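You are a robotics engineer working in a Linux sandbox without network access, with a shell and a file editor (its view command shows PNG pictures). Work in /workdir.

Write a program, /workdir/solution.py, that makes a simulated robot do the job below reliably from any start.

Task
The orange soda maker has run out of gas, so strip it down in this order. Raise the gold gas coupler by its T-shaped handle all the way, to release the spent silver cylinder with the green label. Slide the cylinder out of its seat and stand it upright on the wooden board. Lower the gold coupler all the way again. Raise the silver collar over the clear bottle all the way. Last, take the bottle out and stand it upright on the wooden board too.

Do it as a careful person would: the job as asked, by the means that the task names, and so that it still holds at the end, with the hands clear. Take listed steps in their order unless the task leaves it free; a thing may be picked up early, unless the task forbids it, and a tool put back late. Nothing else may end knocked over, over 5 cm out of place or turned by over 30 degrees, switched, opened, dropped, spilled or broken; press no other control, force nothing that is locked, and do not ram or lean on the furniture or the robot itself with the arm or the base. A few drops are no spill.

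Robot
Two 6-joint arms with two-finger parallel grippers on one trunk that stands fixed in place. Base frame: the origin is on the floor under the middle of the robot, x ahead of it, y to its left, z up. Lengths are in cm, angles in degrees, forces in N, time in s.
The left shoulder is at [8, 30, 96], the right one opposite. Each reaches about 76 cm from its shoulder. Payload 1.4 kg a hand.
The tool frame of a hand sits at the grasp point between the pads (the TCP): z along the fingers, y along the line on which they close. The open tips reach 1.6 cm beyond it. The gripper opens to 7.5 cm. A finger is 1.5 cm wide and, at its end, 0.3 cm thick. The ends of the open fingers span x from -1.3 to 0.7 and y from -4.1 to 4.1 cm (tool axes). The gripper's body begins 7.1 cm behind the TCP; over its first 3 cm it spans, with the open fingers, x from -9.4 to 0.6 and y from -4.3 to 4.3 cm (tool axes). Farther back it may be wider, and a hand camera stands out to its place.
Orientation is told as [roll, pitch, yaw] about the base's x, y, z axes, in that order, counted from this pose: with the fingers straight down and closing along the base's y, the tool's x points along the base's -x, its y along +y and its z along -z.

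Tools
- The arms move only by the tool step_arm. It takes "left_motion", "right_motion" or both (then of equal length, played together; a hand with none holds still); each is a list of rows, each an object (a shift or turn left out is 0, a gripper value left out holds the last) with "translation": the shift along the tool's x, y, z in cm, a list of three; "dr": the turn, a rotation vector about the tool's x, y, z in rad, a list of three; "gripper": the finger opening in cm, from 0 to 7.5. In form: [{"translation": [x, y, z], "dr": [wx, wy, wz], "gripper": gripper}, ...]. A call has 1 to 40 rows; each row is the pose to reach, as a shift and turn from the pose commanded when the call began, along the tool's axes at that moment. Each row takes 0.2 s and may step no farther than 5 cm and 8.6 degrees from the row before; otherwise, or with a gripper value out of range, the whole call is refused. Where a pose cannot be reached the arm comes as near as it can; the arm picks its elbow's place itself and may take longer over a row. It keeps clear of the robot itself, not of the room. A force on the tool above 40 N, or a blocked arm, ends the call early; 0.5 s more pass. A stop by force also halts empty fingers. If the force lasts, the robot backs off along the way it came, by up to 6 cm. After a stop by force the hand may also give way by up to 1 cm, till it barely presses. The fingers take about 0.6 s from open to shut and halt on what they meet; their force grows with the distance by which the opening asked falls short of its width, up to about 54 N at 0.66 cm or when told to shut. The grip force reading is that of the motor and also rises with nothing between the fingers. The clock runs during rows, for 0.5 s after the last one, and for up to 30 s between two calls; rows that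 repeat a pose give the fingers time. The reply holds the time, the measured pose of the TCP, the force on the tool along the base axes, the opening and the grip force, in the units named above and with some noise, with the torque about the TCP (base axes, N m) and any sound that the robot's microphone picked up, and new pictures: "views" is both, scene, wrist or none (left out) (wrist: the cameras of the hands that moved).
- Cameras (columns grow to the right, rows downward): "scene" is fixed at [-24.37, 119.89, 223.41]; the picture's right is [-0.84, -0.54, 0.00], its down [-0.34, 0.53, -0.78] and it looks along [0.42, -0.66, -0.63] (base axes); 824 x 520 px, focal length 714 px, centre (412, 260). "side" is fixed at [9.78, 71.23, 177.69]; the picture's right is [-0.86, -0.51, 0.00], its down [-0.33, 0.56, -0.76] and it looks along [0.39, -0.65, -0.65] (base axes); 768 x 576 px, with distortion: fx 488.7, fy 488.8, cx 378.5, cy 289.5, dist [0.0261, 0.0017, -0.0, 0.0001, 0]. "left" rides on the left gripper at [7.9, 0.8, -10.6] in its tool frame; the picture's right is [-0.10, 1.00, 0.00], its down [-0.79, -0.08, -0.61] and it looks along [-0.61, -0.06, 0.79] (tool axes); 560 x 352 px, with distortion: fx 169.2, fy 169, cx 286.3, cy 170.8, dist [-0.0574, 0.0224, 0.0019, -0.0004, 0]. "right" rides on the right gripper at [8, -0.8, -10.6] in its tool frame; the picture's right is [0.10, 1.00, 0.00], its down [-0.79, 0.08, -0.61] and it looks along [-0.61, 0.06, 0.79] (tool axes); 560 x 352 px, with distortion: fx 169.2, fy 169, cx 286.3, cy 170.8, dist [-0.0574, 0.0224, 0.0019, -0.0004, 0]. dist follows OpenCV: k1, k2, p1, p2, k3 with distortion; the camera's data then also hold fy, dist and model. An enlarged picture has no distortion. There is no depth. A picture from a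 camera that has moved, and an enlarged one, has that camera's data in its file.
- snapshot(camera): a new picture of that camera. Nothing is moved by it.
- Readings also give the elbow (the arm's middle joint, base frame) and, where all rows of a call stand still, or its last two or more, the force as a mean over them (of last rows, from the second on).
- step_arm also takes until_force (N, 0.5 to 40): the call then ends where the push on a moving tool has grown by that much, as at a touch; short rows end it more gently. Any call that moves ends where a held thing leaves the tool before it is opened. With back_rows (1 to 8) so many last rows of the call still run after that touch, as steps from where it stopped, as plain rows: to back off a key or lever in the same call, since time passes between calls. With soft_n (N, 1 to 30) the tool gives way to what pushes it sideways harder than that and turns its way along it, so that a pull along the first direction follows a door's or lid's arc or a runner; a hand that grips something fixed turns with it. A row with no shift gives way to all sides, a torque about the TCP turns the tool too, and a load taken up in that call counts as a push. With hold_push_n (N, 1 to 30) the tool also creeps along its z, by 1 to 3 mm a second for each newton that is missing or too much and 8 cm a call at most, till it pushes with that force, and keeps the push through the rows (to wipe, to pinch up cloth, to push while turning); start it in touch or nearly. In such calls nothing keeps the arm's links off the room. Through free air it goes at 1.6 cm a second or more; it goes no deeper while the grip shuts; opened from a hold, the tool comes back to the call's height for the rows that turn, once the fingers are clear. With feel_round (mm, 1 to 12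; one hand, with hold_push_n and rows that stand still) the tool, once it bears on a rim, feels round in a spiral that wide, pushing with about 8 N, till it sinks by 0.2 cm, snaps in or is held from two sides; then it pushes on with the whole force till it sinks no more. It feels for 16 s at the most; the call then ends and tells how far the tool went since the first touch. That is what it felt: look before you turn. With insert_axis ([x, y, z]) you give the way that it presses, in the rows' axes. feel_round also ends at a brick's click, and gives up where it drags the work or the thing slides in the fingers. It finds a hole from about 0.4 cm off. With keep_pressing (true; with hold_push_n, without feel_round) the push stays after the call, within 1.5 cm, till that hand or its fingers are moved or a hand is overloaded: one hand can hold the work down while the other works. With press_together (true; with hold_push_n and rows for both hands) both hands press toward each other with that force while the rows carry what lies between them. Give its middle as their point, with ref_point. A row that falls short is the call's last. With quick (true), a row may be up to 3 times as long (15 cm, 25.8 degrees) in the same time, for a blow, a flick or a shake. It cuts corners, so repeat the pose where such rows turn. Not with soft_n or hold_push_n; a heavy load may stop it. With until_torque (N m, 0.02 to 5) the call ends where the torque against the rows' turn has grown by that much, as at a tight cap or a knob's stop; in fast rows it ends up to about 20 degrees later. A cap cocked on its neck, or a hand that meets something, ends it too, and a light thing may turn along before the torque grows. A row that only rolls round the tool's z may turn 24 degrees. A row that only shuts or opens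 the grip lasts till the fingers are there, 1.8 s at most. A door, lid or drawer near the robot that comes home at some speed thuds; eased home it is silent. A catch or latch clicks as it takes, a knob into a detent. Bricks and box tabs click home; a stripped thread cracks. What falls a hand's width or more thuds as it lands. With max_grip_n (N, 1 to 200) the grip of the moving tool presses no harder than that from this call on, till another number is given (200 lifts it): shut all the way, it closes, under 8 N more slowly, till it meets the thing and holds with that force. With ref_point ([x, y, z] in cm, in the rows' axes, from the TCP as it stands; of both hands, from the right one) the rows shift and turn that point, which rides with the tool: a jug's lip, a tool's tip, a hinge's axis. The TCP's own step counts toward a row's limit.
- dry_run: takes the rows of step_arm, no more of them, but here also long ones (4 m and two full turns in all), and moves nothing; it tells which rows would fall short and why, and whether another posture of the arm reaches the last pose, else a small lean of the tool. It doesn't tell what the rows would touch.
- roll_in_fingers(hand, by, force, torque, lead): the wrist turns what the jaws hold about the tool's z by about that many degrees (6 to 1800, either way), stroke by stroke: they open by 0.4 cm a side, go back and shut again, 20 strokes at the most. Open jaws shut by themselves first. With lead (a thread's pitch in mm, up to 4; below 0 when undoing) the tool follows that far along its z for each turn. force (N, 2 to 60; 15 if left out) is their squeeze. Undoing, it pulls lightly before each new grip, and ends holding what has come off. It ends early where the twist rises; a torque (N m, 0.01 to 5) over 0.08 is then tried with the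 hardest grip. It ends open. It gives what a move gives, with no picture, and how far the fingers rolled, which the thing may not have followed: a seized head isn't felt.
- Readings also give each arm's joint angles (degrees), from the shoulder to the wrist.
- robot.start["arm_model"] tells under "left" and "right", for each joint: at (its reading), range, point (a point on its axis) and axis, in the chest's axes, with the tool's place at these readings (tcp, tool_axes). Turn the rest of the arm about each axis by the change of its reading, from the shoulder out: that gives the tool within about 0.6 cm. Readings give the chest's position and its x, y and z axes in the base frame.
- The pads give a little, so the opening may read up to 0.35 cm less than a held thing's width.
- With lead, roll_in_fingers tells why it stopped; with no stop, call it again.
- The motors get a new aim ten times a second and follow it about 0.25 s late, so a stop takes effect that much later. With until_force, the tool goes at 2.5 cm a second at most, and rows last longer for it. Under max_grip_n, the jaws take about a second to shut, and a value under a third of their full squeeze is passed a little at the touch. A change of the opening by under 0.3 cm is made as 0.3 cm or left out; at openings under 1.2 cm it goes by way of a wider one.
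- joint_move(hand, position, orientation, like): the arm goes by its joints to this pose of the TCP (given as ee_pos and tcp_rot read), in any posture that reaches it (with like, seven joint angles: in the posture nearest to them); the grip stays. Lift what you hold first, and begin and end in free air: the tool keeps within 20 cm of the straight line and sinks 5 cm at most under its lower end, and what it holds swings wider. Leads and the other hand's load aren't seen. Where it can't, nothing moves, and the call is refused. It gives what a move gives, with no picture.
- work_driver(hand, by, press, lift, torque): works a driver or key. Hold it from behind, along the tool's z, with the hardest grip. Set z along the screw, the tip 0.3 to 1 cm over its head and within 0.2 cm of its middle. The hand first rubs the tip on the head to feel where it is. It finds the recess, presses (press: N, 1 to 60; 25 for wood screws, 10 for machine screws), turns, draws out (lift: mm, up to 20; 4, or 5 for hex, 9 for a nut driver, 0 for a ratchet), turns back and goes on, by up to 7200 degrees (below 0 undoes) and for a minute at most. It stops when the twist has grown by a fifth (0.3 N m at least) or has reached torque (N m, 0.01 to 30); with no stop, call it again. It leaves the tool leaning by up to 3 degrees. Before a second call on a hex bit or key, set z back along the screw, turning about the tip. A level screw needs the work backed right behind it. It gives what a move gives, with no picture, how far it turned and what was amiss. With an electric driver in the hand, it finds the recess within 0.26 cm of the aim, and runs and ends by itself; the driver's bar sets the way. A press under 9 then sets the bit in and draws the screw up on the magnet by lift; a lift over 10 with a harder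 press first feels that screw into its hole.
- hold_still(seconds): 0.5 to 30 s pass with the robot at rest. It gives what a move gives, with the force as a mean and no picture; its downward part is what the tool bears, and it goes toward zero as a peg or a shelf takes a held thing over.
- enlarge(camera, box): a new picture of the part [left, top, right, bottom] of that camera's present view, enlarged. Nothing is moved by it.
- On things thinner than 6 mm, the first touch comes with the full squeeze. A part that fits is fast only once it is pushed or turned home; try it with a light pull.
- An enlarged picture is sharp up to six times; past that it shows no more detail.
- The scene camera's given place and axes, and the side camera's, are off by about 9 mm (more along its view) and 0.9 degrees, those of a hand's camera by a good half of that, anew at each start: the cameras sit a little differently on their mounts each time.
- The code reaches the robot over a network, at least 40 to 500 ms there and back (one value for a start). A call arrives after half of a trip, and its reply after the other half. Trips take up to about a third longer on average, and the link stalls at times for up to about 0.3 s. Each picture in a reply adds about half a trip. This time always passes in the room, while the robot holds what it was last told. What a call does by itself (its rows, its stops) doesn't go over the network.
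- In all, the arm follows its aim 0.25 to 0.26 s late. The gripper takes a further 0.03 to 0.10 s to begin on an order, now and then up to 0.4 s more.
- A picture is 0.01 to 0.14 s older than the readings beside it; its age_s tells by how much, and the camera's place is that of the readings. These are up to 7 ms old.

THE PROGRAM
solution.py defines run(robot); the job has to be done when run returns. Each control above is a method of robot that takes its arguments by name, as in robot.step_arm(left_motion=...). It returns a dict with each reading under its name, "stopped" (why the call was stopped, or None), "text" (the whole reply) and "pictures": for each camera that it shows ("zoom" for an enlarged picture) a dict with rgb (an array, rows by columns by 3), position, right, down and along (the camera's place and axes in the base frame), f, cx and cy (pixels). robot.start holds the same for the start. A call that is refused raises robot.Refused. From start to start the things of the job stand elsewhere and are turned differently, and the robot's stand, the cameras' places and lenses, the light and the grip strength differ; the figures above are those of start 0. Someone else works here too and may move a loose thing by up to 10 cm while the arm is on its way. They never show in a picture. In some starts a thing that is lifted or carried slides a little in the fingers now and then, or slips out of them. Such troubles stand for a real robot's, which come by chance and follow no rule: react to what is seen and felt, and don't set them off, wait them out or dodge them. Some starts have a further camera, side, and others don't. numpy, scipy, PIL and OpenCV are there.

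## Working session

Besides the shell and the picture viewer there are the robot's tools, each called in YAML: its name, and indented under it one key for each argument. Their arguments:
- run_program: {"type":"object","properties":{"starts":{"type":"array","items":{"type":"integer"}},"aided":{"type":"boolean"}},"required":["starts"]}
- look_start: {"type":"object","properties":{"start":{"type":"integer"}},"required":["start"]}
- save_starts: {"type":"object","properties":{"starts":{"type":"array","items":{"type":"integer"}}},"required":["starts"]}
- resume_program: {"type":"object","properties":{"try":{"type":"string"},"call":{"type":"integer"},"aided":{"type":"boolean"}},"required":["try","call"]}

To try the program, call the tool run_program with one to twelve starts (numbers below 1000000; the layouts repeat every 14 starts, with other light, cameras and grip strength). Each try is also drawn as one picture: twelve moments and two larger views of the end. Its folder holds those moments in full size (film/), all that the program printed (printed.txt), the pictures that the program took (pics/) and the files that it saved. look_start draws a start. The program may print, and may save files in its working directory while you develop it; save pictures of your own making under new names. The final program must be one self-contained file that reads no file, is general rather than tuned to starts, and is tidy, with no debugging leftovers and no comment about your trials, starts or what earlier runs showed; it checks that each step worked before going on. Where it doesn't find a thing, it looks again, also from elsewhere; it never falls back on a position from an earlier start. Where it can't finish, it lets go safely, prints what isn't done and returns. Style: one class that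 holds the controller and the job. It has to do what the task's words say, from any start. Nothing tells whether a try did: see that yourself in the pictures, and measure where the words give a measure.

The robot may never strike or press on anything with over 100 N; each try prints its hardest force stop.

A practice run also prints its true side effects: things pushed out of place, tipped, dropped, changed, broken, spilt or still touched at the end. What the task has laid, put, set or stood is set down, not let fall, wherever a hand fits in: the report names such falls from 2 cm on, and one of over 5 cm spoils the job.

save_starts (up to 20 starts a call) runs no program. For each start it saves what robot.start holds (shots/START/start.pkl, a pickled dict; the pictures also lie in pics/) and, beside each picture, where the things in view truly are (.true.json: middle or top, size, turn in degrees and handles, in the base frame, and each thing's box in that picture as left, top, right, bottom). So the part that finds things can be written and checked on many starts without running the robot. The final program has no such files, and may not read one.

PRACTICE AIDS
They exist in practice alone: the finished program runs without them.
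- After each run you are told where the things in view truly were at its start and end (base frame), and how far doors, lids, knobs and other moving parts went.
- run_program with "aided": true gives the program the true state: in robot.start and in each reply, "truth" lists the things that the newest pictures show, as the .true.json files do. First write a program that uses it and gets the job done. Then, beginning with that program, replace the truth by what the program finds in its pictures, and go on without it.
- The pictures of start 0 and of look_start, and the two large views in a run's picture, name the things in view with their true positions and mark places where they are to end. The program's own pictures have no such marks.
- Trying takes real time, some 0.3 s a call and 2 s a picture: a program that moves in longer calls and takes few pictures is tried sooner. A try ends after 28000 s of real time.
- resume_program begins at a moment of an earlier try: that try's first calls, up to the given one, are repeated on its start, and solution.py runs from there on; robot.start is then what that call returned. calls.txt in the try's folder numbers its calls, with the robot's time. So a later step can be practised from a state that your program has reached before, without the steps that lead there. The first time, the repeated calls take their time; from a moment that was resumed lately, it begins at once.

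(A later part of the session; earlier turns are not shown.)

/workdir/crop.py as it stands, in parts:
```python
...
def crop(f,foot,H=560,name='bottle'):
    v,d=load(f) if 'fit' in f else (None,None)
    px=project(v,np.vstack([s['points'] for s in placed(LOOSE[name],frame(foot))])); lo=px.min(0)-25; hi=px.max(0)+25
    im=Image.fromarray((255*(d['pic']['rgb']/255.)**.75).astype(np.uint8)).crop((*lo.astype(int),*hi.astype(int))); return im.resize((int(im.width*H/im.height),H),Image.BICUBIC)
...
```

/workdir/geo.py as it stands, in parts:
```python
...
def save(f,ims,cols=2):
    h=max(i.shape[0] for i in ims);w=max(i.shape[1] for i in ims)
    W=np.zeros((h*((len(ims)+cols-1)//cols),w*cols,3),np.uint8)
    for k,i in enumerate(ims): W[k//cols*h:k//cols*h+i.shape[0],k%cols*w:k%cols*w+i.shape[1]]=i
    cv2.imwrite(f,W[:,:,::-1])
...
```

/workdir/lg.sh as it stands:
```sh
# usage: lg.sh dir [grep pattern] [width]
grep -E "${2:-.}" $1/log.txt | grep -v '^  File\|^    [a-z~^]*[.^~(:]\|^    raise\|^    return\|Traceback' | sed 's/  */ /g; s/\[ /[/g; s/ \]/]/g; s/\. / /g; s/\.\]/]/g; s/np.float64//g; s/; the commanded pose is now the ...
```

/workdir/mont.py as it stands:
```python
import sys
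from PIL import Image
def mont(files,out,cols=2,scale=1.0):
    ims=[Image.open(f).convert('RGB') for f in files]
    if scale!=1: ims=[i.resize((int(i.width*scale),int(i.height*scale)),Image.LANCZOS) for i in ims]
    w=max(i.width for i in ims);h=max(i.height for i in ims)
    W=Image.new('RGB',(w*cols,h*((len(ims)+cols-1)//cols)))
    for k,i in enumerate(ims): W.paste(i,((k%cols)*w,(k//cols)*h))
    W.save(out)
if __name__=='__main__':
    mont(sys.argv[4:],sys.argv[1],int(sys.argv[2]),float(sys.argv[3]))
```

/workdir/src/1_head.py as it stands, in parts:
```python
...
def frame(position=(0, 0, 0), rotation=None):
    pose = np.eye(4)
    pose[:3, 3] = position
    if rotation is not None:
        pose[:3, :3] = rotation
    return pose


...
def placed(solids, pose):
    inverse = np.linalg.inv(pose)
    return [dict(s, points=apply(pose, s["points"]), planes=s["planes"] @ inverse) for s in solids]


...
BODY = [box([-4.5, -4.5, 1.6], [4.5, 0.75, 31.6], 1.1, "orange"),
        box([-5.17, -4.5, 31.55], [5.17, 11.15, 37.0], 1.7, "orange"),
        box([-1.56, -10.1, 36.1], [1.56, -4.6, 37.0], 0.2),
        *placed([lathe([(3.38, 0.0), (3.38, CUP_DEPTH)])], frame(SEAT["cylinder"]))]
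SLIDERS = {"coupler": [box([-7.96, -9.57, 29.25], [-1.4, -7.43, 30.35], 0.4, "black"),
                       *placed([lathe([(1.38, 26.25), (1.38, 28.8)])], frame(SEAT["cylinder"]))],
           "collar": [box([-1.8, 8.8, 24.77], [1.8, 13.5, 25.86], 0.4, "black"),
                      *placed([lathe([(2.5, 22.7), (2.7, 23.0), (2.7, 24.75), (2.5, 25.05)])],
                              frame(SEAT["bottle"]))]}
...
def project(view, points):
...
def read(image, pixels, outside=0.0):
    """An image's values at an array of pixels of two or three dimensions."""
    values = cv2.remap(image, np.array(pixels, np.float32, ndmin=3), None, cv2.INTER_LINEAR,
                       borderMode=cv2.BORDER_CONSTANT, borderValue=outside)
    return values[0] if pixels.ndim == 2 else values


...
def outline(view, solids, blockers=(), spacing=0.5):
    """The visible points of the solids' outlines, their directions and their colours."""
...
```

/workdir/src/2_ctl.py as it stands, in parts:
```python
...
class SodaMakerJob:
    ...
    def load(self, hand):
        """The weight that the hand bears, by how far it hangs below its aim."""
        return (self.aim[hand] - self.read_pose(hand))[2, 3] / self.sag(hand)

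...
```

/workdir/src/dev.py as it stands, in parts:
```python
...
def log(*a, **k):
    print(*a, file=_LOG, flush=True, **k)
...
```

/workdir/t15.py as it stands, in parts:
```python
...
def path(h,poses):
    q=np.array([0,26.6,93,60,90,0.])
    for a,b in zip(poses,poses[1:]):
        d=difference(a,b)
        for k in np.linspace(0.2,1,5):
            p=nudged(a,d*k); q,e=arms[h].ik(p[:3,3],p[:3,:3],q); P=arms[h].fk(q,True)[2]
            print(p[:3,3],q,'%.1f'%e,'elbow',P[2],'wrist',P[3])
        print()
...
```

View /workdir/a.png

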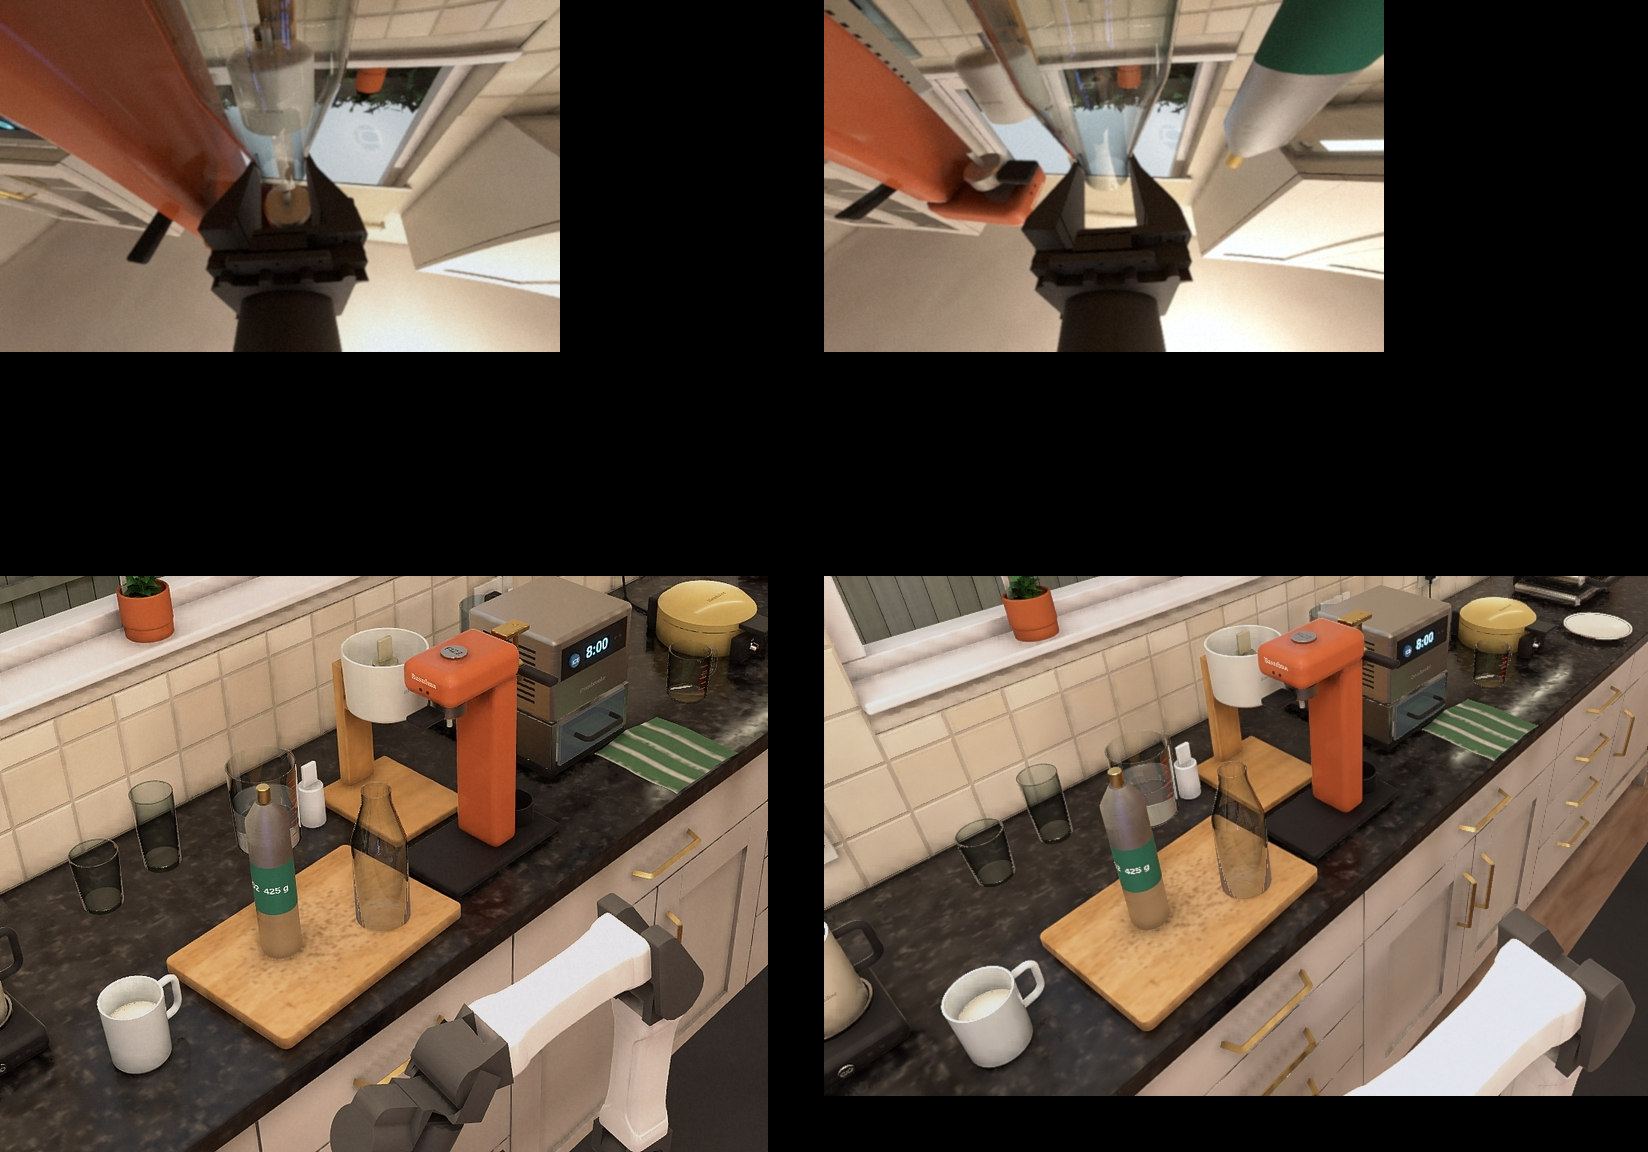

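```bash
cd /workdir && python3 -c "
from PIL import Image
P='runs/026_start11/pics/'
a=Image.open(P+'312_zoom.png').crop((380,40,580,200)).resize((800,640),Image.LANCZOS)
b=Image.open(P+'305_left.png').crop((100,110,250,230)).resize((800,640),Image.LANCZOS)
W=Image.new('RGB',(1600,640));W.paste(a,(0,0));W.paste(b,(800,0))
import numpy as np
Image.fromarray((255*(np.array(W)/255)**0.7).astype('uint8')).save('a.png')"; python3 -c "
import json
t=json.load(open('/workdir/shots/0/pics/000_scene.true.json')) if False else None
import glob
f=glob.glob('/workdir/shots/0/**/*side*.true.json',recursive=True)[0]
d=json.load(open(f)); d=d if isinstance(d,list) else d['things']
for x in d:
    if 'collar' in x['name'] or 'bottle' in x['name']: print(x)
"
```

```text
{'name': 'soda maker collar', 'centre': [63.0, 3.4, 116.6], 'handles': [[63.0, 8.3, 116.3]], 'moves': 'slides', 'axis': [0.0, 0.0, -1.0], 'now': 4.5, 'shut_open': [0.0, 4.5], 'box': [301, 236, 340, 269]}
{'name': 'soda bottle', 'centre': [63.0, 2.2, 103.8], 'size': [8.0, 7.8, 22.5], 'yaw': 180.0, 'tilt': 0, 'foot_top_z': [92.6, 115.1], 'box': [313, 256, 350, 338]}
```

View /workdir/a.png

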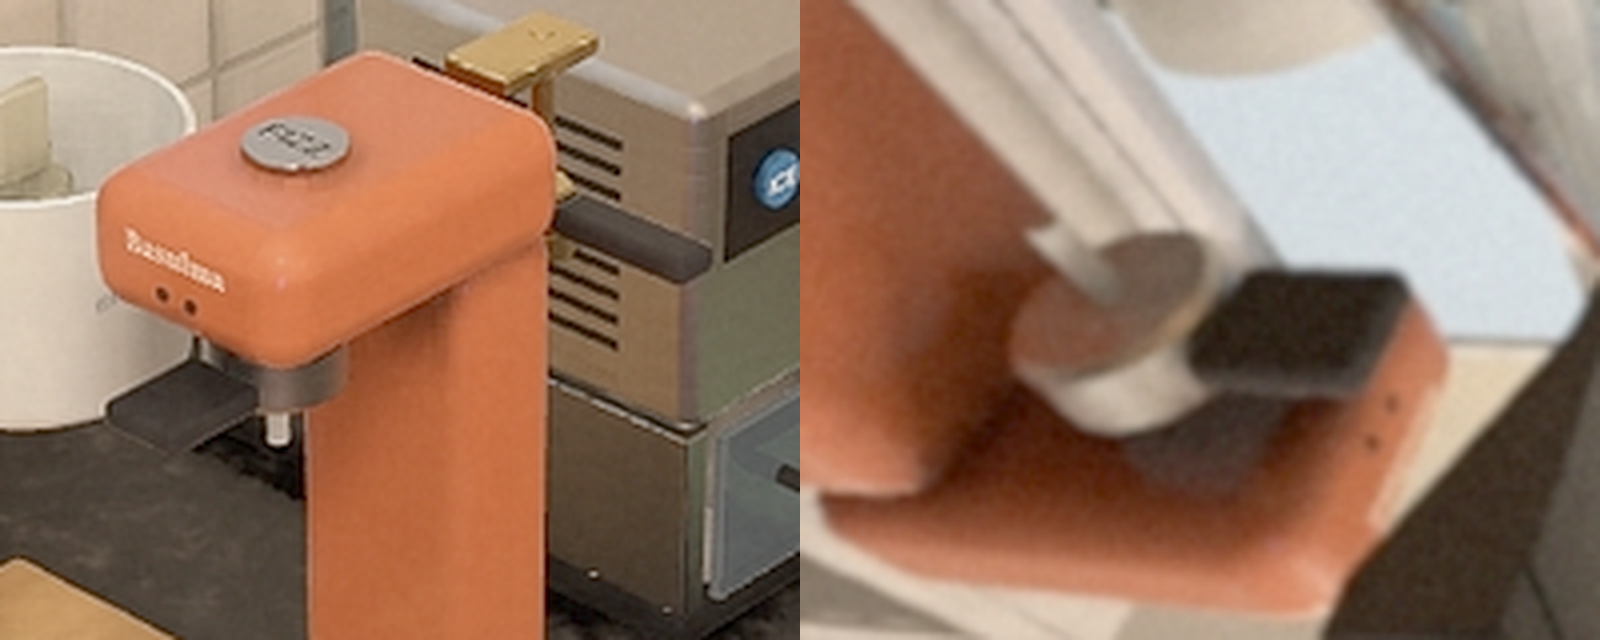

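```bash
cd /workdir && for d in runs/02[2-6]_start*; do echo "$d $(awk '/>> stand_bottle/{f=1} f' $d/log.txt | grep -E 'done (pick|hop)' | head -2 | sed 's/  */ /g; s/\[ /[/g; s/cyl\[[^]]*\]t[0-9]*//; s/cp [-0-9.]* //; s/done//' | tr '\n' ' ')"; done
```

```text
runs/022_start1 
runs/022_start4 
runs/023_start0 
runs/023_start2 
runs/023_start3 
runs/023_start5 
runs/023_start6 
runs/023_start7 
runs/023_start8 
runs/023_start9 
runs/024_start3   pick [0.5 6.2 1.2] | m[68.6 -10.3]t0 y2 col 0.08  bot[1.3 5.8 1.7]t1   hop [-10.6 29.4 1.5] | m[68.6 -10.3]t0 y2 col 0.08  bot[-9.7 28.9 2.2]t2 
runs/024_start9   pick [-0.2 6.1 1.5] | m[54.8 -12.1]t0 y-8 col 0.01  bot[0.1 6. 1.7]t1   hop [-5.5 24.5 2.2] | m[54.8 -12. ]t0 y-8 col 0.01  bot[-5.5 24. 2.5]t4 
runs/025_start3   pick [0. 6.2 1.8] | m[63.6 -9.2]t0 y-3 col 0.01  bot[-0. 6.2 1.7]t0   hop [-7.6 27.4 2. ] | m[63.6 -9.2]t0 y-3 col 0.01  bot[-7.8 27.4 2.2]t1 
runs/025_start9   pick [-0.2 6.2 1.5] | m[53.3 -9.2]t0 y0 col 0.01  bot[0. 6.2 1.7]t0   hop [-6.5 24.6 2.3] | m[53.2 -9.1]t0 y0 col 0.01  bot[-6.3 24.5 2.2]t1 
runs/026_start10   pick [-0.1 6.3 1.7] | m[68.3 -3.8]t0 y1 col 0.01  bot[0. 6.2 1.7]t0   hop [-7.7 25. 2. ] | m[68.3 -3.8]t0 y1 col 0.01  bot[-7.8 24.9 2.2]t1 
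runs/026_start11   pick [0.1 6.3 1.3] | m[63.4 -4.2]t0 y0 col 0.01  bot[0.6 6.2 1.7]t1   hop [-4. 24.5 1.7] | m[63.8 -4. ]t0 y0 col 0.67  bot[-3.5 24.3 2.2]t1 
runs/026_start12   pick [-0.4 6.2 1.4] | m[62.7 -8. ]t0 y0 col 0.01  bot[0. 6.1 1.7]t0   hop [-5.5 24.3 2.1] | m[62.9 -7.8]t0 y-1 col 0.01  bot[-6.5 23.8 2.2]t1 
runs/026_start13   pick [-0.2 6.2 1.6] | m[62.5 -8. ]t0 y3 col 0.01  bot[-0.1 6. 1.7]t0   hop [-1. 25.5 1.7] | m[62.5 -7.9]t0 y3 col 0.0  bot[-0.8 25.4 2.2]t1 
runs/026_start7   pick [0.3 6.1 1.7] | m[63. -8.]t0 y2 col 0.01  bot[-0.1 6.2 1.7]t0   hop [-8.2 30.1 1.9] | m[63.1 -7.9]t0 y2 col 0.01  bot[-9.3 30.2 2.2]t1 
runs/026_start8   pick [-0.1 6.2 1.5] | m[63.3 -14.8]t0 y-2 col 0.04  bot[-0.1 6.1 1.7]t0   hop [-7.4 25. 1.8] | m[63.3 -14.8]t0 y-2 col 0.05  bot[-6.8 24.7 2.2]t2 
```

```bash
cd /workdir && sh lg.sh runs/026_start8 '^>>|!!|done|target|seen' 170 | grep -v 'survey\|>> release\|>> carry' | cut -c1-150 | head -50
```

```text
>> find_machine @1
>> move_slider coupler 5.2 @5
>> grasp left column @8
10 20s l n7 [-15 -1.6 14.8] [0 20 -1] lag [-0 -0.4 -0.4] F[-1 2 0] w7.20 !! ['left hand out of reach, approached as far as the arm can: row 7 (row 7: 
!! setback in grasp a pose was out of reach
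!! setback in move_slider a pose was out of reach
>> move_slider coupler 5.2 @13
>> grasp left column @17
!! setback in grasp something holds the left hand back
!! setback in move_slider something holds the left hand back
>> move_slider coupler 5.2 @25
>> grasp left column @29
>> grasp right coupler @50
 target [0 0 0] err [-0.4 -1.2 0 -0.8 -2.1 1.2 1.5 -0.3 0.5 -1.5]
 target [0 0 0] err [-0.5 -1.1 0 -0.5 -1.5 1.7 0.6 -0.4 0.6 -1.2]
>> drive right coupler 5.2 left @62
63 116s r n12 [-4.2 -8.8 30] [54 0 -90] lag [-0.6 0 1.9] F[-2 -1 -4] w1.15 !! ['left hand out of reach, approached as far as the arm can: row 1 (row 1
63 116s l n12 [-3.1 -1.8 12.8] [1 0 0] lag [0.2 0.6 -4.9] F[-7 7 4] w5.29 !! ['left hand out of reach, approached as far as the arm can: row 1 (row 1:
64 117s r n12 [-4.2 -9 30.1] [54 0 -90] lag [-0.6 0.3 1.9] F[0 1 -7] w1.15 !! ['left hand out of reach, approached as far as the arm can: row 1 (row 1
64 117s l n12 [-3.2 -1.8 12.7] [1 0 0] lag [0.2 0.5 -4.8] F[-5 4 2] w5.29 !! ['left hand out of reach, approached as far as the arm can: row 1 (row 1:
65 118s r n12 [-4.2 -9.1 30.2] [54 0 -91] lag [-0.6 0.4 1.9] F[1 1 -8] w1.15 !! ['left hand out of reach, approached as far as the arm can: row 1 (row
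65 118s l n12 [-3.1 -1.9 10.4] [2 1 2] lag [0.2 0.6 -2.5] F[-1 1 4] w5.29 !! ['left hand out of reach, approached as far as the arm can: row 1 (row 1:
66 119s r n12 [-4.3 -9.3 30.4] [53 1 -91] lag [-0.5 0.6 1.9] F[5 2 -14] w1.15 !! ['left hand out of reach, approached as far as the arm can: row 1 (ro
66 119s l n12 [-3.2 -2 12.4] [2 -2 0] lag [0.2 0.8 -4.6] F[-6 4 6] w5.29 !! ['left hand out of reach, approached as far as the arm can: row 1 (row 1: 
67 120s r n12 [-4.5 -9.3 30.5] [53 1 -91] lag [-0.3 0.6 1.9] F[5 2 -14] w1.17 !! ['left hand out of reach, approached as far as the arm can: row 1 (ro
67 120s l n12 [-3.2 -2.1 11.1] [2 -1 1] lag [0.3 0.9 -3.3] F[2 -4 5] w5.29 !! ['left hand out of reach, approached as far as the arm can: row 1 (row 1
68 122s r n12 [-4.8 -9.8 31] [52 1 -91] lag [-0 1.1 1.4] F[15 2 -15] w1.17 !! ['left hand out of reach, approached as far as the arm can: row 1 (row 1
68 122s l n12 [-3.5 -2.5 13.5] [2 -3 -1] lag [0.6 1.2 -5.7] F[-5 2 12] w5.29 !! ['left hand out of reach, approached as far as the arm can: row 1 (row
69 124s r n15 [-5.2 -10.4 32.2] [50 1 -91] lag [0.3 1.7 0.8] F[1 1 -2] w1.15 !! stopped in row 2 (left hand): the arm was blocked ['left hand out of r
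69 124s l n15 [-4 -3.2 13.2] [1 -3 -1] lag [1 1.9 -5.3] F[-1 0 3] w5.29 !! stopped in row 2 (left hand): the arm was blocked ['left hand out of reach,
71 130s r n15 [-5.4 -9.8 35.2] [52 3 -91] lag [0.3 1.1 1.8] F[-2 -1 -5] w1.22 !! stopped in row 8 (right hand): the force on the tool passed its limit
71 130s l n15 [-3.7 -2.9 12.1] [-1 -4 0] lag [0.8 1.7 -4.3] F[-7 8 0] w5.29 !! stopped in row 8 (right hand): the force on the tool passed its limit a
72 133s r n20 [-5.3 -9.7 35.2] [53 3 -91] lag [0.2 1 2] F[-2 1 -5] w1.22 !! stopped in row 9 (right hand): the force on the tool passed its limit at 4
72 133s l n20 [-3.6 -2.9 12.3] [-1 -3 0] lag [0.7 1.6 -4.4] F[-6 7 0] w5.29 !! stopped in row 9 (right hand): the force on the tool passed its limit a
 done drive True {'coupler': (5.38), 'collar': 0.0} {'coupler': 24.0, 'collar': 6.0} | m[62.4 -15.3]t0 y-2 cp 5.2 col 4.5 cyl[0.1 -8.5 1.6]t0 bot[-0 6
>> find_slider coupler @81
 seen 5.43 | m[62.4 -15.3]t0 y-2 cp 5.2 col 4.5 cyl[-0 -8.5 1.6]t0 bot[-0 6.2 1.5]t0
>> stand_cylinder @84
>> pick right cylinder 51.6 @87
>> grasp right cylinder @87
 target [0 -8.5 1.6] err [-0.3 -1 0 -0.1 -0.6 2.4 -0.8 -0.5 0.7 -0.7]
 target [0 -8.5 1.6] err [-0.2 -1 0 -0.6 -2.2 1.6 1.3 -0.7 0.4 -2]
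 done pick [0 -8.6 1.8] | m[62.4 -15.3]t0 y-2 cp 5.2 col 4.5 cyl[-0 -8.5 1.6]t0 bot[-0 6.2 1.5]t0
 done hop [-9.1 -16.7 4.2] | m[62.3 -15.3]t0 y-2 cp 5.2 col 4.5 cyl[-8.3 -16.9 4]t3 bot[-0 6.2 1.5]t0
 done hop [-9.5 -16.6 4.2] | m[62.3 -15.3]t0 y-2 cp 5.2 col 4.5 cyl[-8.4 -16.8 3.9]t4 bot[-0 6.2 1.5]t0
 done hop [-8.8 -16.8 4] | m[62.3 -15.3]t0 y-2 cp 5.2 col 4.5 cyl[-8.3 -16.9 3.9]t2 bot[-0 6.2 1.5]t0
 done weigh {'cylinder': 11.3, 'bottle': 2.1} [-8.8 -16.8 4] | m[62.3 -15.3]t0 y-2 cp 5.2 col 4.5 cyl[-8.3 -16.9 3.9]t2 bot[-0 6.2 1.5]t0
 done hop [-11.7 7.1 0.3] | m[62.3 -15.3]t0 y-2 cp 5.2 col 4.5 cyl[-11.3 6.9 0.1]t1 bot[-0 6.2 1.5]t0
 done hop [-11.7 7.1 0.3] | m[62.3 -15.3]t0 y-2 cp 5.2 col 4.5 cyl[-11.6 7 -0]t0 bot[-0 6.2 1.5]t0
 done release | m[62.3 -15.3]t0 y-2 cp 5.2 col 4.5 cyl[-11.6 6.9 -0]t0 bot[-0 6.2 1.5]t0
```

```bash
cd /workdir && sh lg.sh runs/026_start8 '^(9|10|1[7-9]|2[0-3]|29|3[0-9]|4[0-4]|63) ' 420 | sed 's/| m.*//' ; cat kin.py | head -50
```

```text
9 18s l n1 [-22 14.9 20] [-27 22 -2] lag [0.2 -0.2 0.1] F[0 1 -1] w7.20 
10 20s l n7 [-15 -1.6 14.8] [0 20 -1] lag [-0 -0.4 -0.4] F[-1 2 0] w7.20 !! ['left hand out of reach, approached as far as the arm can: row 7 (row 7: the arm is stretched; short by 0.3 cm and 0.0 degrees)'] 
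17 39s l n1 [-19.2 16.4 20.4] [-27 25 1] lag [0.4 2.1 0.7] F[-2 2 -3] w7.50 
18 41s l n1 [-18.9 16.4 20.7] [-28 25 0] lag [0.4 2.1 0.7] F[-2 2 -2] w7.20 
19 44s l n7 [-14 -1.3 13.7] [0 21 1] lag [-0.8 1.7 1.4] F[0 0 0] w7.20 
20 45s l n2 [-15.1 -2 13.9] [0 20 0] lag [-0.9 1.9 1.8] F[4 -6 0] w7.20 
21 46s l n1 [-15.2 -1.8 14.5] [0 20 0] lag [-0.9 1.9 1.6] F[2 -4 0] w7.20 
22 47s l n1 [-15.4 -1.5 15.3] [0 20 -1] lag [-0.8 1.7 0.6] F[-2 4 0] w7.20 
23 54s l n33 [-55.2 73.6 9.8] [83 58 -1] lag [3.3 4.2 0.9] F[0 -4 -3] w7.20 
29 66s l n1 [-19.2 16.2 20.1] [-28 25 1] lag [0.4 1.7 0.9] F[-3 3 -3] w7.50 
30 68s l n1 [-19.3 16.1 20.1] [-27 26 1] lag [0.4 1.7 0.9] F[-2 2 -3] w7.20 
31 70s l n7 [-14.1 -1.5 13.7] [0 20 1] lag [-0.8 1.5 1.5] F[-2 4 -2] w7.20 
32 71s l n2 [-15.1 -2 15.2] [0 19 -1] lag [-1 1.7 0.6] F[-2 3 -1] w7.20 
33 73s l n1 [-15.3 -1.8 13.6] [0 20 1] lag [-0.9 1.8 1.3] F[5 -7 1] w7.20 
34 74s l n1 [-15.3 -1.7 14.7] [0 20 0] lag [-0.8 1.7 0.9] F[2 -4 2] w7.20 
35 75s l n1 [-15.3 -1.7 14.6] [0 20 0] lag [-0.8 1.7 0.9] F[0 -1 0] w7.20 
36 76s l n3 [-8.5 -1.4 15] [0 -1 -1] lag [-0.6 1.4 -0.8] F[-6 8 0] w7.20 
37 78s l n2 [-8.1 -1.8 11.8] [0 1 1] lag [-0.6 1.4 0.6] F[-8 10 0] w7.20 
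38 79s l n2 [-8.1 -1.8 13.1] [0 0 0] lag [-0.7 1.4 0.8] F[-3 3 -1] w7.20 
39 80s l n1 [-8.1 -1.8 13.1] [0 0 0] lag [-0.7 1.4 0.8] F[-3 4 -2] w7.20 
40 81s l n1 [-7.6 -1.8 13.8] [0 0 0] lag [-0.5 1.5 0.1] F[6 -7 1] w7.20 
41 82s l n1 [-7.4 -1.6 13.4] [0 0 0] lag [-0.5 1.4 -0.2] F[-6 6 1] w7.20 
42 84s l n1 [-7.3 -1.7 12.7] [0 0 0] lag [-0.6 1.3 0.3] F[-6 6 0] w7.20 
43 85s l n1 [-7.3 -1.7 12.8] [0 0 0] lag [-0.7 1.3 0.6] F[-6 6 -1] w7.20 
44 86s l n5 [-3.3 -1.6 13.3] [0 0 0] lag [-0.5 1.1 -0.2] F[-3 2 1] w7.20 
63 116s r n12 [-4.2 -8.8 30] [54 0 -90] lag [-0.6 0 1.9] F[-2 -1 -4] w1.15 !! ['left hand out of reach, approached as far as the arm can: row 1 (row 1: the arm is stretched; short by 1.1 cm and 2.0 degrees)'] 
63 116s l n12 [-3.1 -1.8 12.8] [1 0 0] lag [0.2 0.6 -4.9] F[-7 7 4] w5.29 !! ['left hand out of reach, approached as far as the arm can: row 1 (row 1: the arm is stretched; short by 1.1 cm and 2.0 degrees)'] 
import numpy as np, pickle
from scipy.spatial.transform import Rotation as Ro
R0=np.diag([-1.,1,-1])
def rot_of(rpy): return Ro.from_euler('xyz',rpy,degrees=True).as_matrix()@R0
def hand_rot(yaw,down=0.,roll=0.):
    # fingers point along yaw, dipped by down; roll 0: camera below
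    return Ro.from_euler('ZYX',[yaw,down,roll],degrees=True).as_matrix()@np.array([[0,0,1.],[0,1,0],[-1,0,0]])
class Arm:
    def __init__(s,m,chest):
        k=[0,1,3,4,5,6]
        s.at=np.array(m['at'])[k]; s.lim=np.array(m['range'])[k]
        s.pt=np.array(m['point'])[k]+chest; s.ax=np.array(m['axis'])[k]; s.ax/=np.linalg.norm(s.ax,axis=1)[:,None]
        s.p0=np.array(m['tcp'])+chest; s.R0=Ro.from_matrix(np.array(m['tool_axes']).T).as_matrix()
    def fk(s,q,full=False):
        R=np.eye(3);t=np.zeros(3);P=[];A=[]
        for i in range(6):
            P.append(R@s.pt[i]+t);A.append(R@s.ax[i])
            Ri=Ro.from_rotvec(s.ax[i]*np.radians(q[i]-s.at[i])).as_matrix()
            t=t+R@(s.pt[i]-Ri@s.pt[i]);R=R@Ri
        p=R@s.p0+t
        return (p,R@s.R0,np.array(P),np.array(A)) if full else (p,R@s.R0)
    def ik(s,p,R,q=None):
        q=np.array([0,50,90,-20,90,0.] if q is None else q,float)
        for _ in range(100):
            pc,Rc,P,A=s.fk(q,True)
            e=np.r_[p-pc,20*Ro.from_matrix(R@Rc.T).as_rotvec()]
            if np.linalg.norm(e)<.02:break
            J=np.vstack([np.cross(A,pc-P).T,20*A.T])
            dq=np.degrees(np.linalg.solve(J.T@J+1*np.eye(6),J.T@e))
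            q=np.clip(q+dq*min(1,20/np.abs(dq).max()),s.lim[:,0],s.lim[:,1])
        return q,np.linalg.norm(e)
d=pickle.load(open('/workdir/shots/0/start.pkl','rb'))
arms={h:Arm(d['arm_model'][h],np.array(d['chest position'])) for h in('left','right')}
if __name__=='__main__':
    np.set_printoptions(precision=0,suppress=True,linewidth=150)
    print(hand_rot(0,90).round(2))
    def t(h,p,*a):
        q,e=arms[h].ik(np.array(p,float),hand_rot(*a));print(h,p,a,q,'%.1f'%e,'elbow',arms[h].fk(q,True)[2][2],'wrist',arms[h].fk(q,True)[2][3])
    for x in(25,30,35,40,45,53,68):
        for z in(105,115,125): t('right',[x,-20,z],15,0)
    for p in([55,15,108],[55,22,108],[56,26,108],[58,28,108],[60,30,108],[42,0,112]):
        for dn in(0,20): t('right',p,np.degrees(np.arctan2(p[1]+30,p[0]-6)),dn)
    for x in(53,68):
        for y in(-8,2):
            for yaw in(0,-30,-60): t('left',[x,y,112],yaw,0)
```

```bash
cd /workdir && for d in runs/025_start3 runs/026_start12 runs/026_start7 runs/026_start8; do echo == $d; python3 - $d <<'E'
import re,sys
out={'l':[],'r':[]}
for l in open(sys.argv[1]+'/log.txt'):
    m=re.match(r'(\d+) \d+s ([lr]) n\d+ \[(.*?)\] \[(.*?)\] lag \[(.*?)\]',l)
    if not m: continue
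    y=[float(v) for v in m[4].split()]
    if '!! stopped' in l: out[m[2]].append('STOP@'+m[1])
    if abs(y[0])>70 and y[1]>50: out[m[2]].append(m[1]+':'+','.join(m[5].split()))
for k in out: print(k,' '.join(out[k]))
E
done; python3 - <<'E'
import sys; sys.path.insert(0,'/workdir')
import pickle, numpy as np
d=pickle.load(open('/workdir/shots/0/start.pkl','rb'))
m=d['arm_model']['left']
for k in m: print(k, np.round(m[k],1).tolist())
E
```

```text
== runs/025_start3
l 1:0.1,0.4,0.2 STOP@46 52:0.5,0.8,-1.7 95:0.5,0.5,-1.8 122:0.4,0.6,-1.5 STOP@186 196:0.6,1.5,0.2 228:0.7,1.3,0.2
r 1:0.3,-0.4,0.1 STOP@46 56:-0.6,-0.6,0.4 92:-0.4,-0.3,0.1 148:-0.2,-0.6,0.5 STOP@186 192:0.7,-0.7,-1.1
== runs/026_start12
l 1:-0.1,0.5,0.3 54:-0.2,0.2,0.4 93:-0.1,0.,0.2 STOP@109 113:0.1,0.6,-0.2 137:0.,0.7,0.2 STOP@212 STOP@213 223:-1.,1.1,1.8 257:-0.9,1.4,1.7
r 1:0.2,-0.3,0. 58:0.,-0.2,-0.1 90:0.,-0.4,-0.1 169:-0.1,-0.6,-0. STOP@212 STOP@213 219:1.9,-1.4,-1.3
== runs/026_start7
l 1:0.1,0.3,0.1 53:-0.1,0.3,0.2 96:0.,0.,-0. 117:-0.1,0.6,0.2 STOP@186 STOP@187 STOP@188 STOP@189 STOP@190 STOP@191 STOP@192 202:-1.3,1.3,1.8 234:-1.3,1.2,1.7
r 1:0.1,-0.1,0.1 57:-0.2,-0.4,0. 93:-0.1,-0.3,0.2 144:0.,-0.3,0.1 STOP@186 STOP@187 STOP@188 STOP@189 STOP@190 STOP@191 STOP@192 198:2.5,-1.8,-1.
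== runs/026_start8
l 1:0.,0.4,0.1 11:3.7,4.8,0.9 23:3.3,4.2,0.9 STOP@69 STOP@71 STOP@72 78:0.3,0.4,-2. 117:0.3,0.1,-2.2 141:0.2,0.5,-2. 217:0.1,0.4,-2.1 247:0.3,0.4,-2.1
r 1:0.,-0.4,0.1 STOP@69 STOP@71 STOP@72 82:-0.1,-0.7,0.2 114:-0.1,-0.7,0.2 166:-0.2,-0.8,0.3 213:-0.2,-0.7,0.3
at [-0.3, 26.6, 0.0, 93.2, 59.9, 89.8, -0.2]
range [[-148.0, 173.0], [-88.0, 118.0], [0.0, 0.0], [2.0, 175.0], [-88.0, 88.0], [2.0, 178.0], [-118.0, 118.0]]
point [[6.0, 30.0, -4.1], [8.0, 30.0, 0.0], [8.0, 30.0, 0.0], [19.8, 30.1, 23.6], [44.1, 30.2, 16.6], [48.1, 30.2, 9.3], [44.1, 30.2, 5.7]]
axis [[0.0, 0.0, -1.0], [-0.0, 1.0, 0.0], [0.0, 0.0, 0.0], [-0.0, 1.0, 0.0], [-0.0, 1.0, 0.0], [1.0, 0.0, 0.0], [-0.0, 0.0, 1.0]]Traceback (most recent call last):
  File "<stdin>", line 5, in <module>
    return _wrapfunc(a, 'round', decimals=decimals, out=out)
    return _wrapit(obj, method, *args, **kwds)
    result = getattr(arr, method)(*args, **kwds)
numpy._core._exceptions._UFuncOutputCastingError: Cannot cast ufunc 'multiply' output from dtype('float64') to dtype('bool') with casting rule 'same_kind'
```

```bash
cd /workdir && sh lg.sh runs/026_start7 '^(18[3-9]|19[0-5]) |drive' 330 | sed 's/cyl\[.*//; s/cp [-0-9.]* //' ; grep -h -o '!! stopped.*' runs/02[56]*/log.txt | sed 's/row [0-9]*/row N/; s/|.*//' | sort | uniq -c | cut -c1-420
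```

```text
>> drive right coupler 5.2 left @36
 done drive True {'coupler': (5.41), 'collar': 0.0} {'coupler': 27.0, 'collar': 6.0} | m[62.9 -9.9]t0 y-2 col 4.5 
>> drive right coupler 0.0 @134
 done drive True {'coupler': (-0.03), 'collar': 0.0} {'coupler': 27.0, 'collar': 6.0} | m[63.2 -9.6]t0 y-1 col 4.5 
>> drive left collar 4.5 right @179
183 349s l n11 [0.2 13.3 25.2] [-68 1 90] lag [0.1 0.7 2.5] F[5 -3 0] w1.18 | m[63.3 -9.6]t0 y-1 col 4.43 
183 349s r n11 [-3.1 -2.1 12.3] [-1 -2 0] lag [-0.3 -1.1 -3.6] F[-6 -1 1] w5.28 | m[63.3 -9.6]t0 y-1 col 4.43 
184 352s l n11 [0.3 13.3 25.3] [-67 1 90] lag [0 0.6 2.5] F[8 -4 0] w1.18 | m[63.3 -9.6]t0 y-1 col 4.42 
184 352s r n11 [-3.1 -2.1 12.3] [-1 -2 0] lag [-0.3 -1.1 -3.6] F[-3 2 1] w5.30 | m[63.3 -9.6]t0 y-1 col 4.42 
185 357s l n19 [0.3 13.4 25.2] [-67 1 90] lag [-0 0.6 2.6] F[-2 -1 0] w1.18 | m[63.3 -9.5]t0 y-1 col 4.41 
185 357s r n19 [-3 -2.1 12.3] [-1 -2 0] lag [-0.4 -1.2 -3.6] F[-4 0 0] w5.28 | m[63.3 -9.5]t0 y-1 col 4.41 
186 360s l n19 [-0 13.6 25.7] [-68 4 89] lag [0.4 0.4 2] F[-8 1 -6] w1.25 !! stopped in row 11 (left hand): the arm was blocked | m[63.2 -9.4]t0 y-1 col 4.15 
186 360s r n19 [-3.2 -2 12.4] [0 -5 0] lag [-0.3 -1.3 -3.7] F[-5 0 0] w5.28 !! stopped in row 11 (left hand): the arm was blocked | m[63.2 -9.4]t0 y-1 col 4.15 
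187 363s l n20 [-0.3 14 26.1] [-67 4 89] lag [0.6 -0 2.1] F[-14 2 -8] w1.25 !! stopped in row 11 (left hand): the arm was blocked | m[63.1 -9]t0 y0 col 3.79 
187 363s r n20 [-3.2 -1.6 12.4] [0 -5 0] lag [-0.2 -1.7 -3.7] F[-5 0 1] w5.28 !! stopped in row 11 (left hand): the arm was blocked | m[63.1 -9]t0 y0 col 3.79 
188 366s l n20 [-1 14.5 27.1] [-66 4 89] lag [1.2 -0.6 1.5] F[-13 2 -9] w1.27 !! stopped in row 10 (left hand): the arm was blocked | m[62.9 -8.4]t0 y2 col 2.77 
188 366s r n20 [-3.4 -1.1 12.4] [2 -5 0] lag [-0 -2.2 -3.7] F[-7 0 2] w5.28 !! stopped in row 10 (left hand): the arm was blocked | m[62.9 -8.4]t0 y2 col 2.77 
189 369s l n20 [-1.2 14.8 28.3] [-66 4 89] lag [1.4 -0.8 1.4] F[-12 1 -9] w1.29 !! stopped in row 11 (left hand): the arm was blocked | m[62.8 -8.1]t1 y2 col 1.7 
189 369s r n20 [-3.5 -0.8 12.4] [3 -5 0] lag [0 -2.5 -3.7] F[-7 0 2] w5.28 !! stopped in row 11 (left hand): the arm was blocked | m[62.8 -8.1]t1 y2 col 1.7 
190 372s l n20 [-1.1 14.8 29] [-66 4 89] lag [1.1 -0.8 1.8] F[-9 0 -8] w1.27 !! stopped in row 10 (left hand): the arm was blocked | m[63 -8.1]t1 y2 col 0.94 
190 372s r n20 [-3.3 -0.8 12.4] [2 -5 0] lag [-0.1 -2.5 -3.8] F[-3 2 3] w5.28 !! stopped in row 10 (left hand): the arm was blocked | m[63 -8.1]t1 y2 col 0.94 
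191 374s l n20 [-1.5 15.3 30.1] [-65 5 89] lag [1.4 -1.3 1.5] F[-15 1 -10] w1.29 !! stopped in row 10 (left hand): the arm was blocked | m[62.9 -7.5]t1 y3 col -0.0 
191 374s r n20 [-3.4 -0.2 12.5] [4 -5 1] lag [-0 -3.1 -3.9] F[-2 2 2] w5.30 !! stopped in row 10 (left hand): the arm was blocked | m[62.9 -7.5]t1 y3 col -0.0 
192 377s l n20 [-1.6 15.3 29.9] [-65 5 89] lag [1.5 -1.3 2.7] F[-21 3 -16] w1.31 !! stopped in row 10 (left hand): the arm was blocked | m[62.8 -7.6]t0 y3 col -0.0 
192 377s r n20 [-3.4 -0.4 12.4] [4 -5 0] lag [0 -2.8 -3.7] F[-6 0 3] w5.28 !! stopped in row 10 (left hand): the arm was blocked | m[62.8 -7.6]t0 y3 col -0.0 
193 378s l n1 [-1.3 14.8 30.2] [-66 5 90] lag [-0.4 0.5 -0.2] F[0 0 -1] w1.23 | m[63 -7.9]t1 y3 col -0.0 
193 378s r n1 [-3.3 -0.5 12.6] [3 -5 1] lag [-0.1 0.1 -0.2] F[-2 1 -1] w5.28 | m[63 -7.9]t1 y3 col -0.0 
 done drive True {'coupler': 0.0, 'collar': (4.94)} {'coupler': 27.0, 'collar': 33.0} | m[63 -7.9]t1 y3 col -0.0 
194 379s l n1 [-1.2 15 29.3] [-66 6 87] lag [-0.4 0.3 0.6] F[-2 1 0] w3.02 | m[63 -8]t0 y2 col 0.0 
195 381s l n8 [-9.8 21.1 31.7] [-64 3 91] lag [-1.1 0.2 -0.5] F[6 -1 2] w3.04 | m[63 -7.9]t0 y2 col 0.0 
     28 !! stopped in row N (left hand): the arm was blocked; the commanded pose is now the measured one  
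      2 !! stopped in row N (left hand): the arm was blocked; the commanded pose is now the measured one ['left hand out of reach, approached as far as the arm can: row 1 (row 1: the arm is stretched; short by 2.2 cm and 3.0 degrees)'] 
      2 !! stopped in row N (left hand): the arm was blocked; the commanded pose is now the measured one ['left hand out of reach, approached as far as the arm can: row 6 (row 6: the arm is stretched; short by 2.0 cm and 3.0 degrees)'] 
      2 !! stopped in row N (left hand): the arm was blocked; the commanded pose is now the measured one ['left hand out of reach, approached as far as the arm can: row 7 (row 7: the arm is stretched; short by 2.1 cm and 3.0 degrees)'] 
      4 !! stopped in row N (left hand): the force on the tool passed its limit at 40 N (the readings are from after the stop); the commanded pose is now the measured one  
      1 !! stopped in row N (left hand): the held thing left the tool; the commanded pose is now the measured one  
      2 !! stopped in row N (right hand): the arm was blocked; the commanded pose is now the measured one ['left hand out of reach, approached as far as the arm can: row 3 (row 3: the arm is stretched; short by 1.1 cm and 1.0 degrees)'] 
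      8 !! stopped in row N (right hand): the force on the tool passed its limit at 40 N (the readings are from after the stop); the commanded pose is now the measured one  
```

```bash
cd /workdir && cat off.py; cat t19.py | head -40; grep -h 'seen' runs/02[56]*/log.txt | sed 's/| m.*cp/ cp/; s/cyl.*//' | tr '\n' ';' | sed 's/  */ /g'
```

```text
exec(open('/workdir/src/1_head.py').read())
import pickle,glob,sys
np.set_printoptions(precision=2,suppress=True,linewidth=200)
def load(f,corrected=True):
    d=pickle.load(open(f,'rb')); v=make_view(d['pic']); v['pose']=np.linalg.inv(d['motion'])@d['pose'] if corrected else d['pose']; v['clear']=d['clear'].astype(np.float32); return v,d
exec(open('off.py').read())
import os
src=open('src/1_head.py').read()
def station(p):
    x,y,z=p
    if x<-24: return 'over' if abs(y)<30 else 'ready',np.array([-3,-2,18.])
    if z<10.5 and abs(y+2)<5: return 'column',np.array([-3.2,-1.75,12.5])
    if z<10.5 and y<-10: return 'cyl',np.array([0,-8.5,16.])
    if z>22 and y<0: return 'coupler',np.array([-4.4,-8.5,30.])
    if z>20 and y>12: return 'collar',np.array([0,12.9,25.3])
    if 10<z<20 and 0<y<14: return 'bottle',np.array([0,6.2,22.8])
    return None,None
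if __name__=='__main__':
  fs=[f for f in sorted(glob.glob('runs/023_*/fit*.pkl')+glob.glob('runs/022_*/fit*.pkl')+glob.glob('runs/024_start3/fit*.pkl'))]
  cases={}
  for f in fs:
    d=pickle.load(open(f,'rb'))
    if len(d['twists'])!=6 or len(d['solids'])<6 or d['share']<.5: continue
    s,t=station((np.linalg.inv(d['motion'])@d['pose'])[:3,3])
    if s in('column','cyl','coupler','collar','bottle'): cases.setdefault(s,[]).append((f,t))
  code=src
  if 'w' in sys.argv[1]: code=code.replace("weight = found / (1 + misfit","weight = min(1, 30 / len(points)) * found / (1 + misfit")
  if 'p' in sys.argv[1]: code=code.replace("return motion_of(amounts @ twists), share","return motion_of(amounts @ twists), share - 0.01 * amounts @ amounts")
  if 'b' in sys.argv[1]: code=code.replace("if other is not part and seen.any():","if other is not part and seen.any() and (other['colour']!='clear' or part['colour']=='clear'):").replace("set(colours) - {None}","set(colours) - {None, 'clear'}")
  isb=lambda s: abs(s['points'][:,1].mean()-6.2)<.3 and s['points'][:,2].min()<22.2 and abs(s['points'][:,0].mean())<.3 and np.ptp(s['points'][:,0])<8
  exec(code); rng=np.random.default_rng(0)
  for s,cs in cases.items():
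    E=[]
    for f,t in cs[:14]:
        v,d=load(f); ref=v['pose']
        if 'a' in sys.argv[1]: d['solids']=[x for x in d['solids'] if not isb(x)]
        if 'b' in sys.argv[1]: d['solids']=[dict(x,colour='clear') if isb(x) else x for x in d['solids']]
        tcp=apply(ref,[0,0,0])+ref[:3,:3]@[0,0.2,13.2]; R=[]
        for k in range(5):
            p=motion_of(rng.normal(size=6)@np.array(shifts(.6)+turns(1.5,tcp)))
            m,sh=best_fit(dict(v,pose=p@ref),d['solids'],shifts(.8)+turns(1.8,tcp),d['blockers'])
            R.append(np.r_[apply(np.linalg.inv(p)@m,t)-t,np.degrees(rotvec((np.linalg.inv(p)@m)[:3,:3])),sh])
        R=np.array(R)
        if 'v' in sys.argv[1] and np.ptp(R[:,:3],axis=0).max()>.6: print(f,R[:,[0,1,2,6]].round(2).tolist())
        E+= list(np.c_[np.linalg.norm(R[:,:3]-np.median(R[:,:3],0),axis=1),np.linalg.norm(R[:,3:6]-np.median(R[:,3:6],0),axis=1),np.linalg.norm(R[:,:3],axis=1),R[:,6]])
 seen 5.32 cp 5.2 col 4.5 ; seen 0.37 cp -0.0 col 4.5 ; seen 4.27 cp -0.0 col 0.0 ; seen 5.33 cp 5.2 col 4.5 ; seen 0.08 cp -0.0 col 4.5 ; seen 4.21 cp -0.0 col 0.0 ; seen 5.40 cp 5.2 col 4.5 ; seen 0.38 cp 0.0 col 4.5 ; seen 4.21 cp -0.0 col 0.01 ; seen 5.19 cp 5.2 col 4.5 ; seen 0.67 cp -0.0 col 4.5 ; seen 4.31 cp -0.0 col 0.0 ; seen 5.36 cp 5.2 col 4.5 ; seen 0.53 cp 0.0 col 4.5 ; seen 4.26 cp -0.0 col 0.0 ; seen 5.26 cp 5.2 col 4.5 ; seen 0.53 cp -0.0 col 4.5 ; seen 4.14 cp -0.0 col 0.0 ; seen 5.34 cp 5.2 col 4.5 ; seen 0.43 cp -0.0 col 4.5 ; seen 4.32 cp -0.0 col 0.0 ; seen 5.43 cp 5.2 col 4.5 ; seen 0.35 cp 0.0 col 4.5 ; seen 4.48 cp -0.0 col 0.04 ;
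```

```bash
cd /workdir && cat > t24.py <<'E'
exec(open('off.py').read())
def show(f,name,h,out):
    v,d=load(f)
    sol=placed(SLIDERS[name],frame(h*Z))
    P=outline(v,sol,BODY,spacing=0.3)[0]; px=project(v,P); c=px.mean(0).astype(int)
    Q=project(v,outline(v,BODY,sol,spacing=0.3)[0])
    x0,y0=max(c[0]-50,0),max(c[1]-45,0); S=7
    im=(255*(d['pic']['rgb'][y0:y0+90,x0:x0+100]/255)**.6).astype(np.uint8)
    im=cv2.resize(im,None,fx=S,fy=S,interpolation=cv2.INTER_CUBIC)
    for pts,col in((px,(0,255,255)),(Q,(0,255,0))):
        for u,w in (pts-[x0,y0]+.5)*S: cv2.circle(im,(int(u),int(w)),1,col,-1)
    cv2.imwrite(out,im[::-1,::-1,::-1])
show(glob.glob('runs/026_start11/fit185*.pkl')[0],'coupler',0,'m0.png')
show(glob.glob('runs/026_start11/fit238*.pkl')[0],'collar',4.5,'m1.png')
E
python3 t24.py && python3 mont.py a.png 2 1 m0.png m1.png
```

```text
(no output)
```

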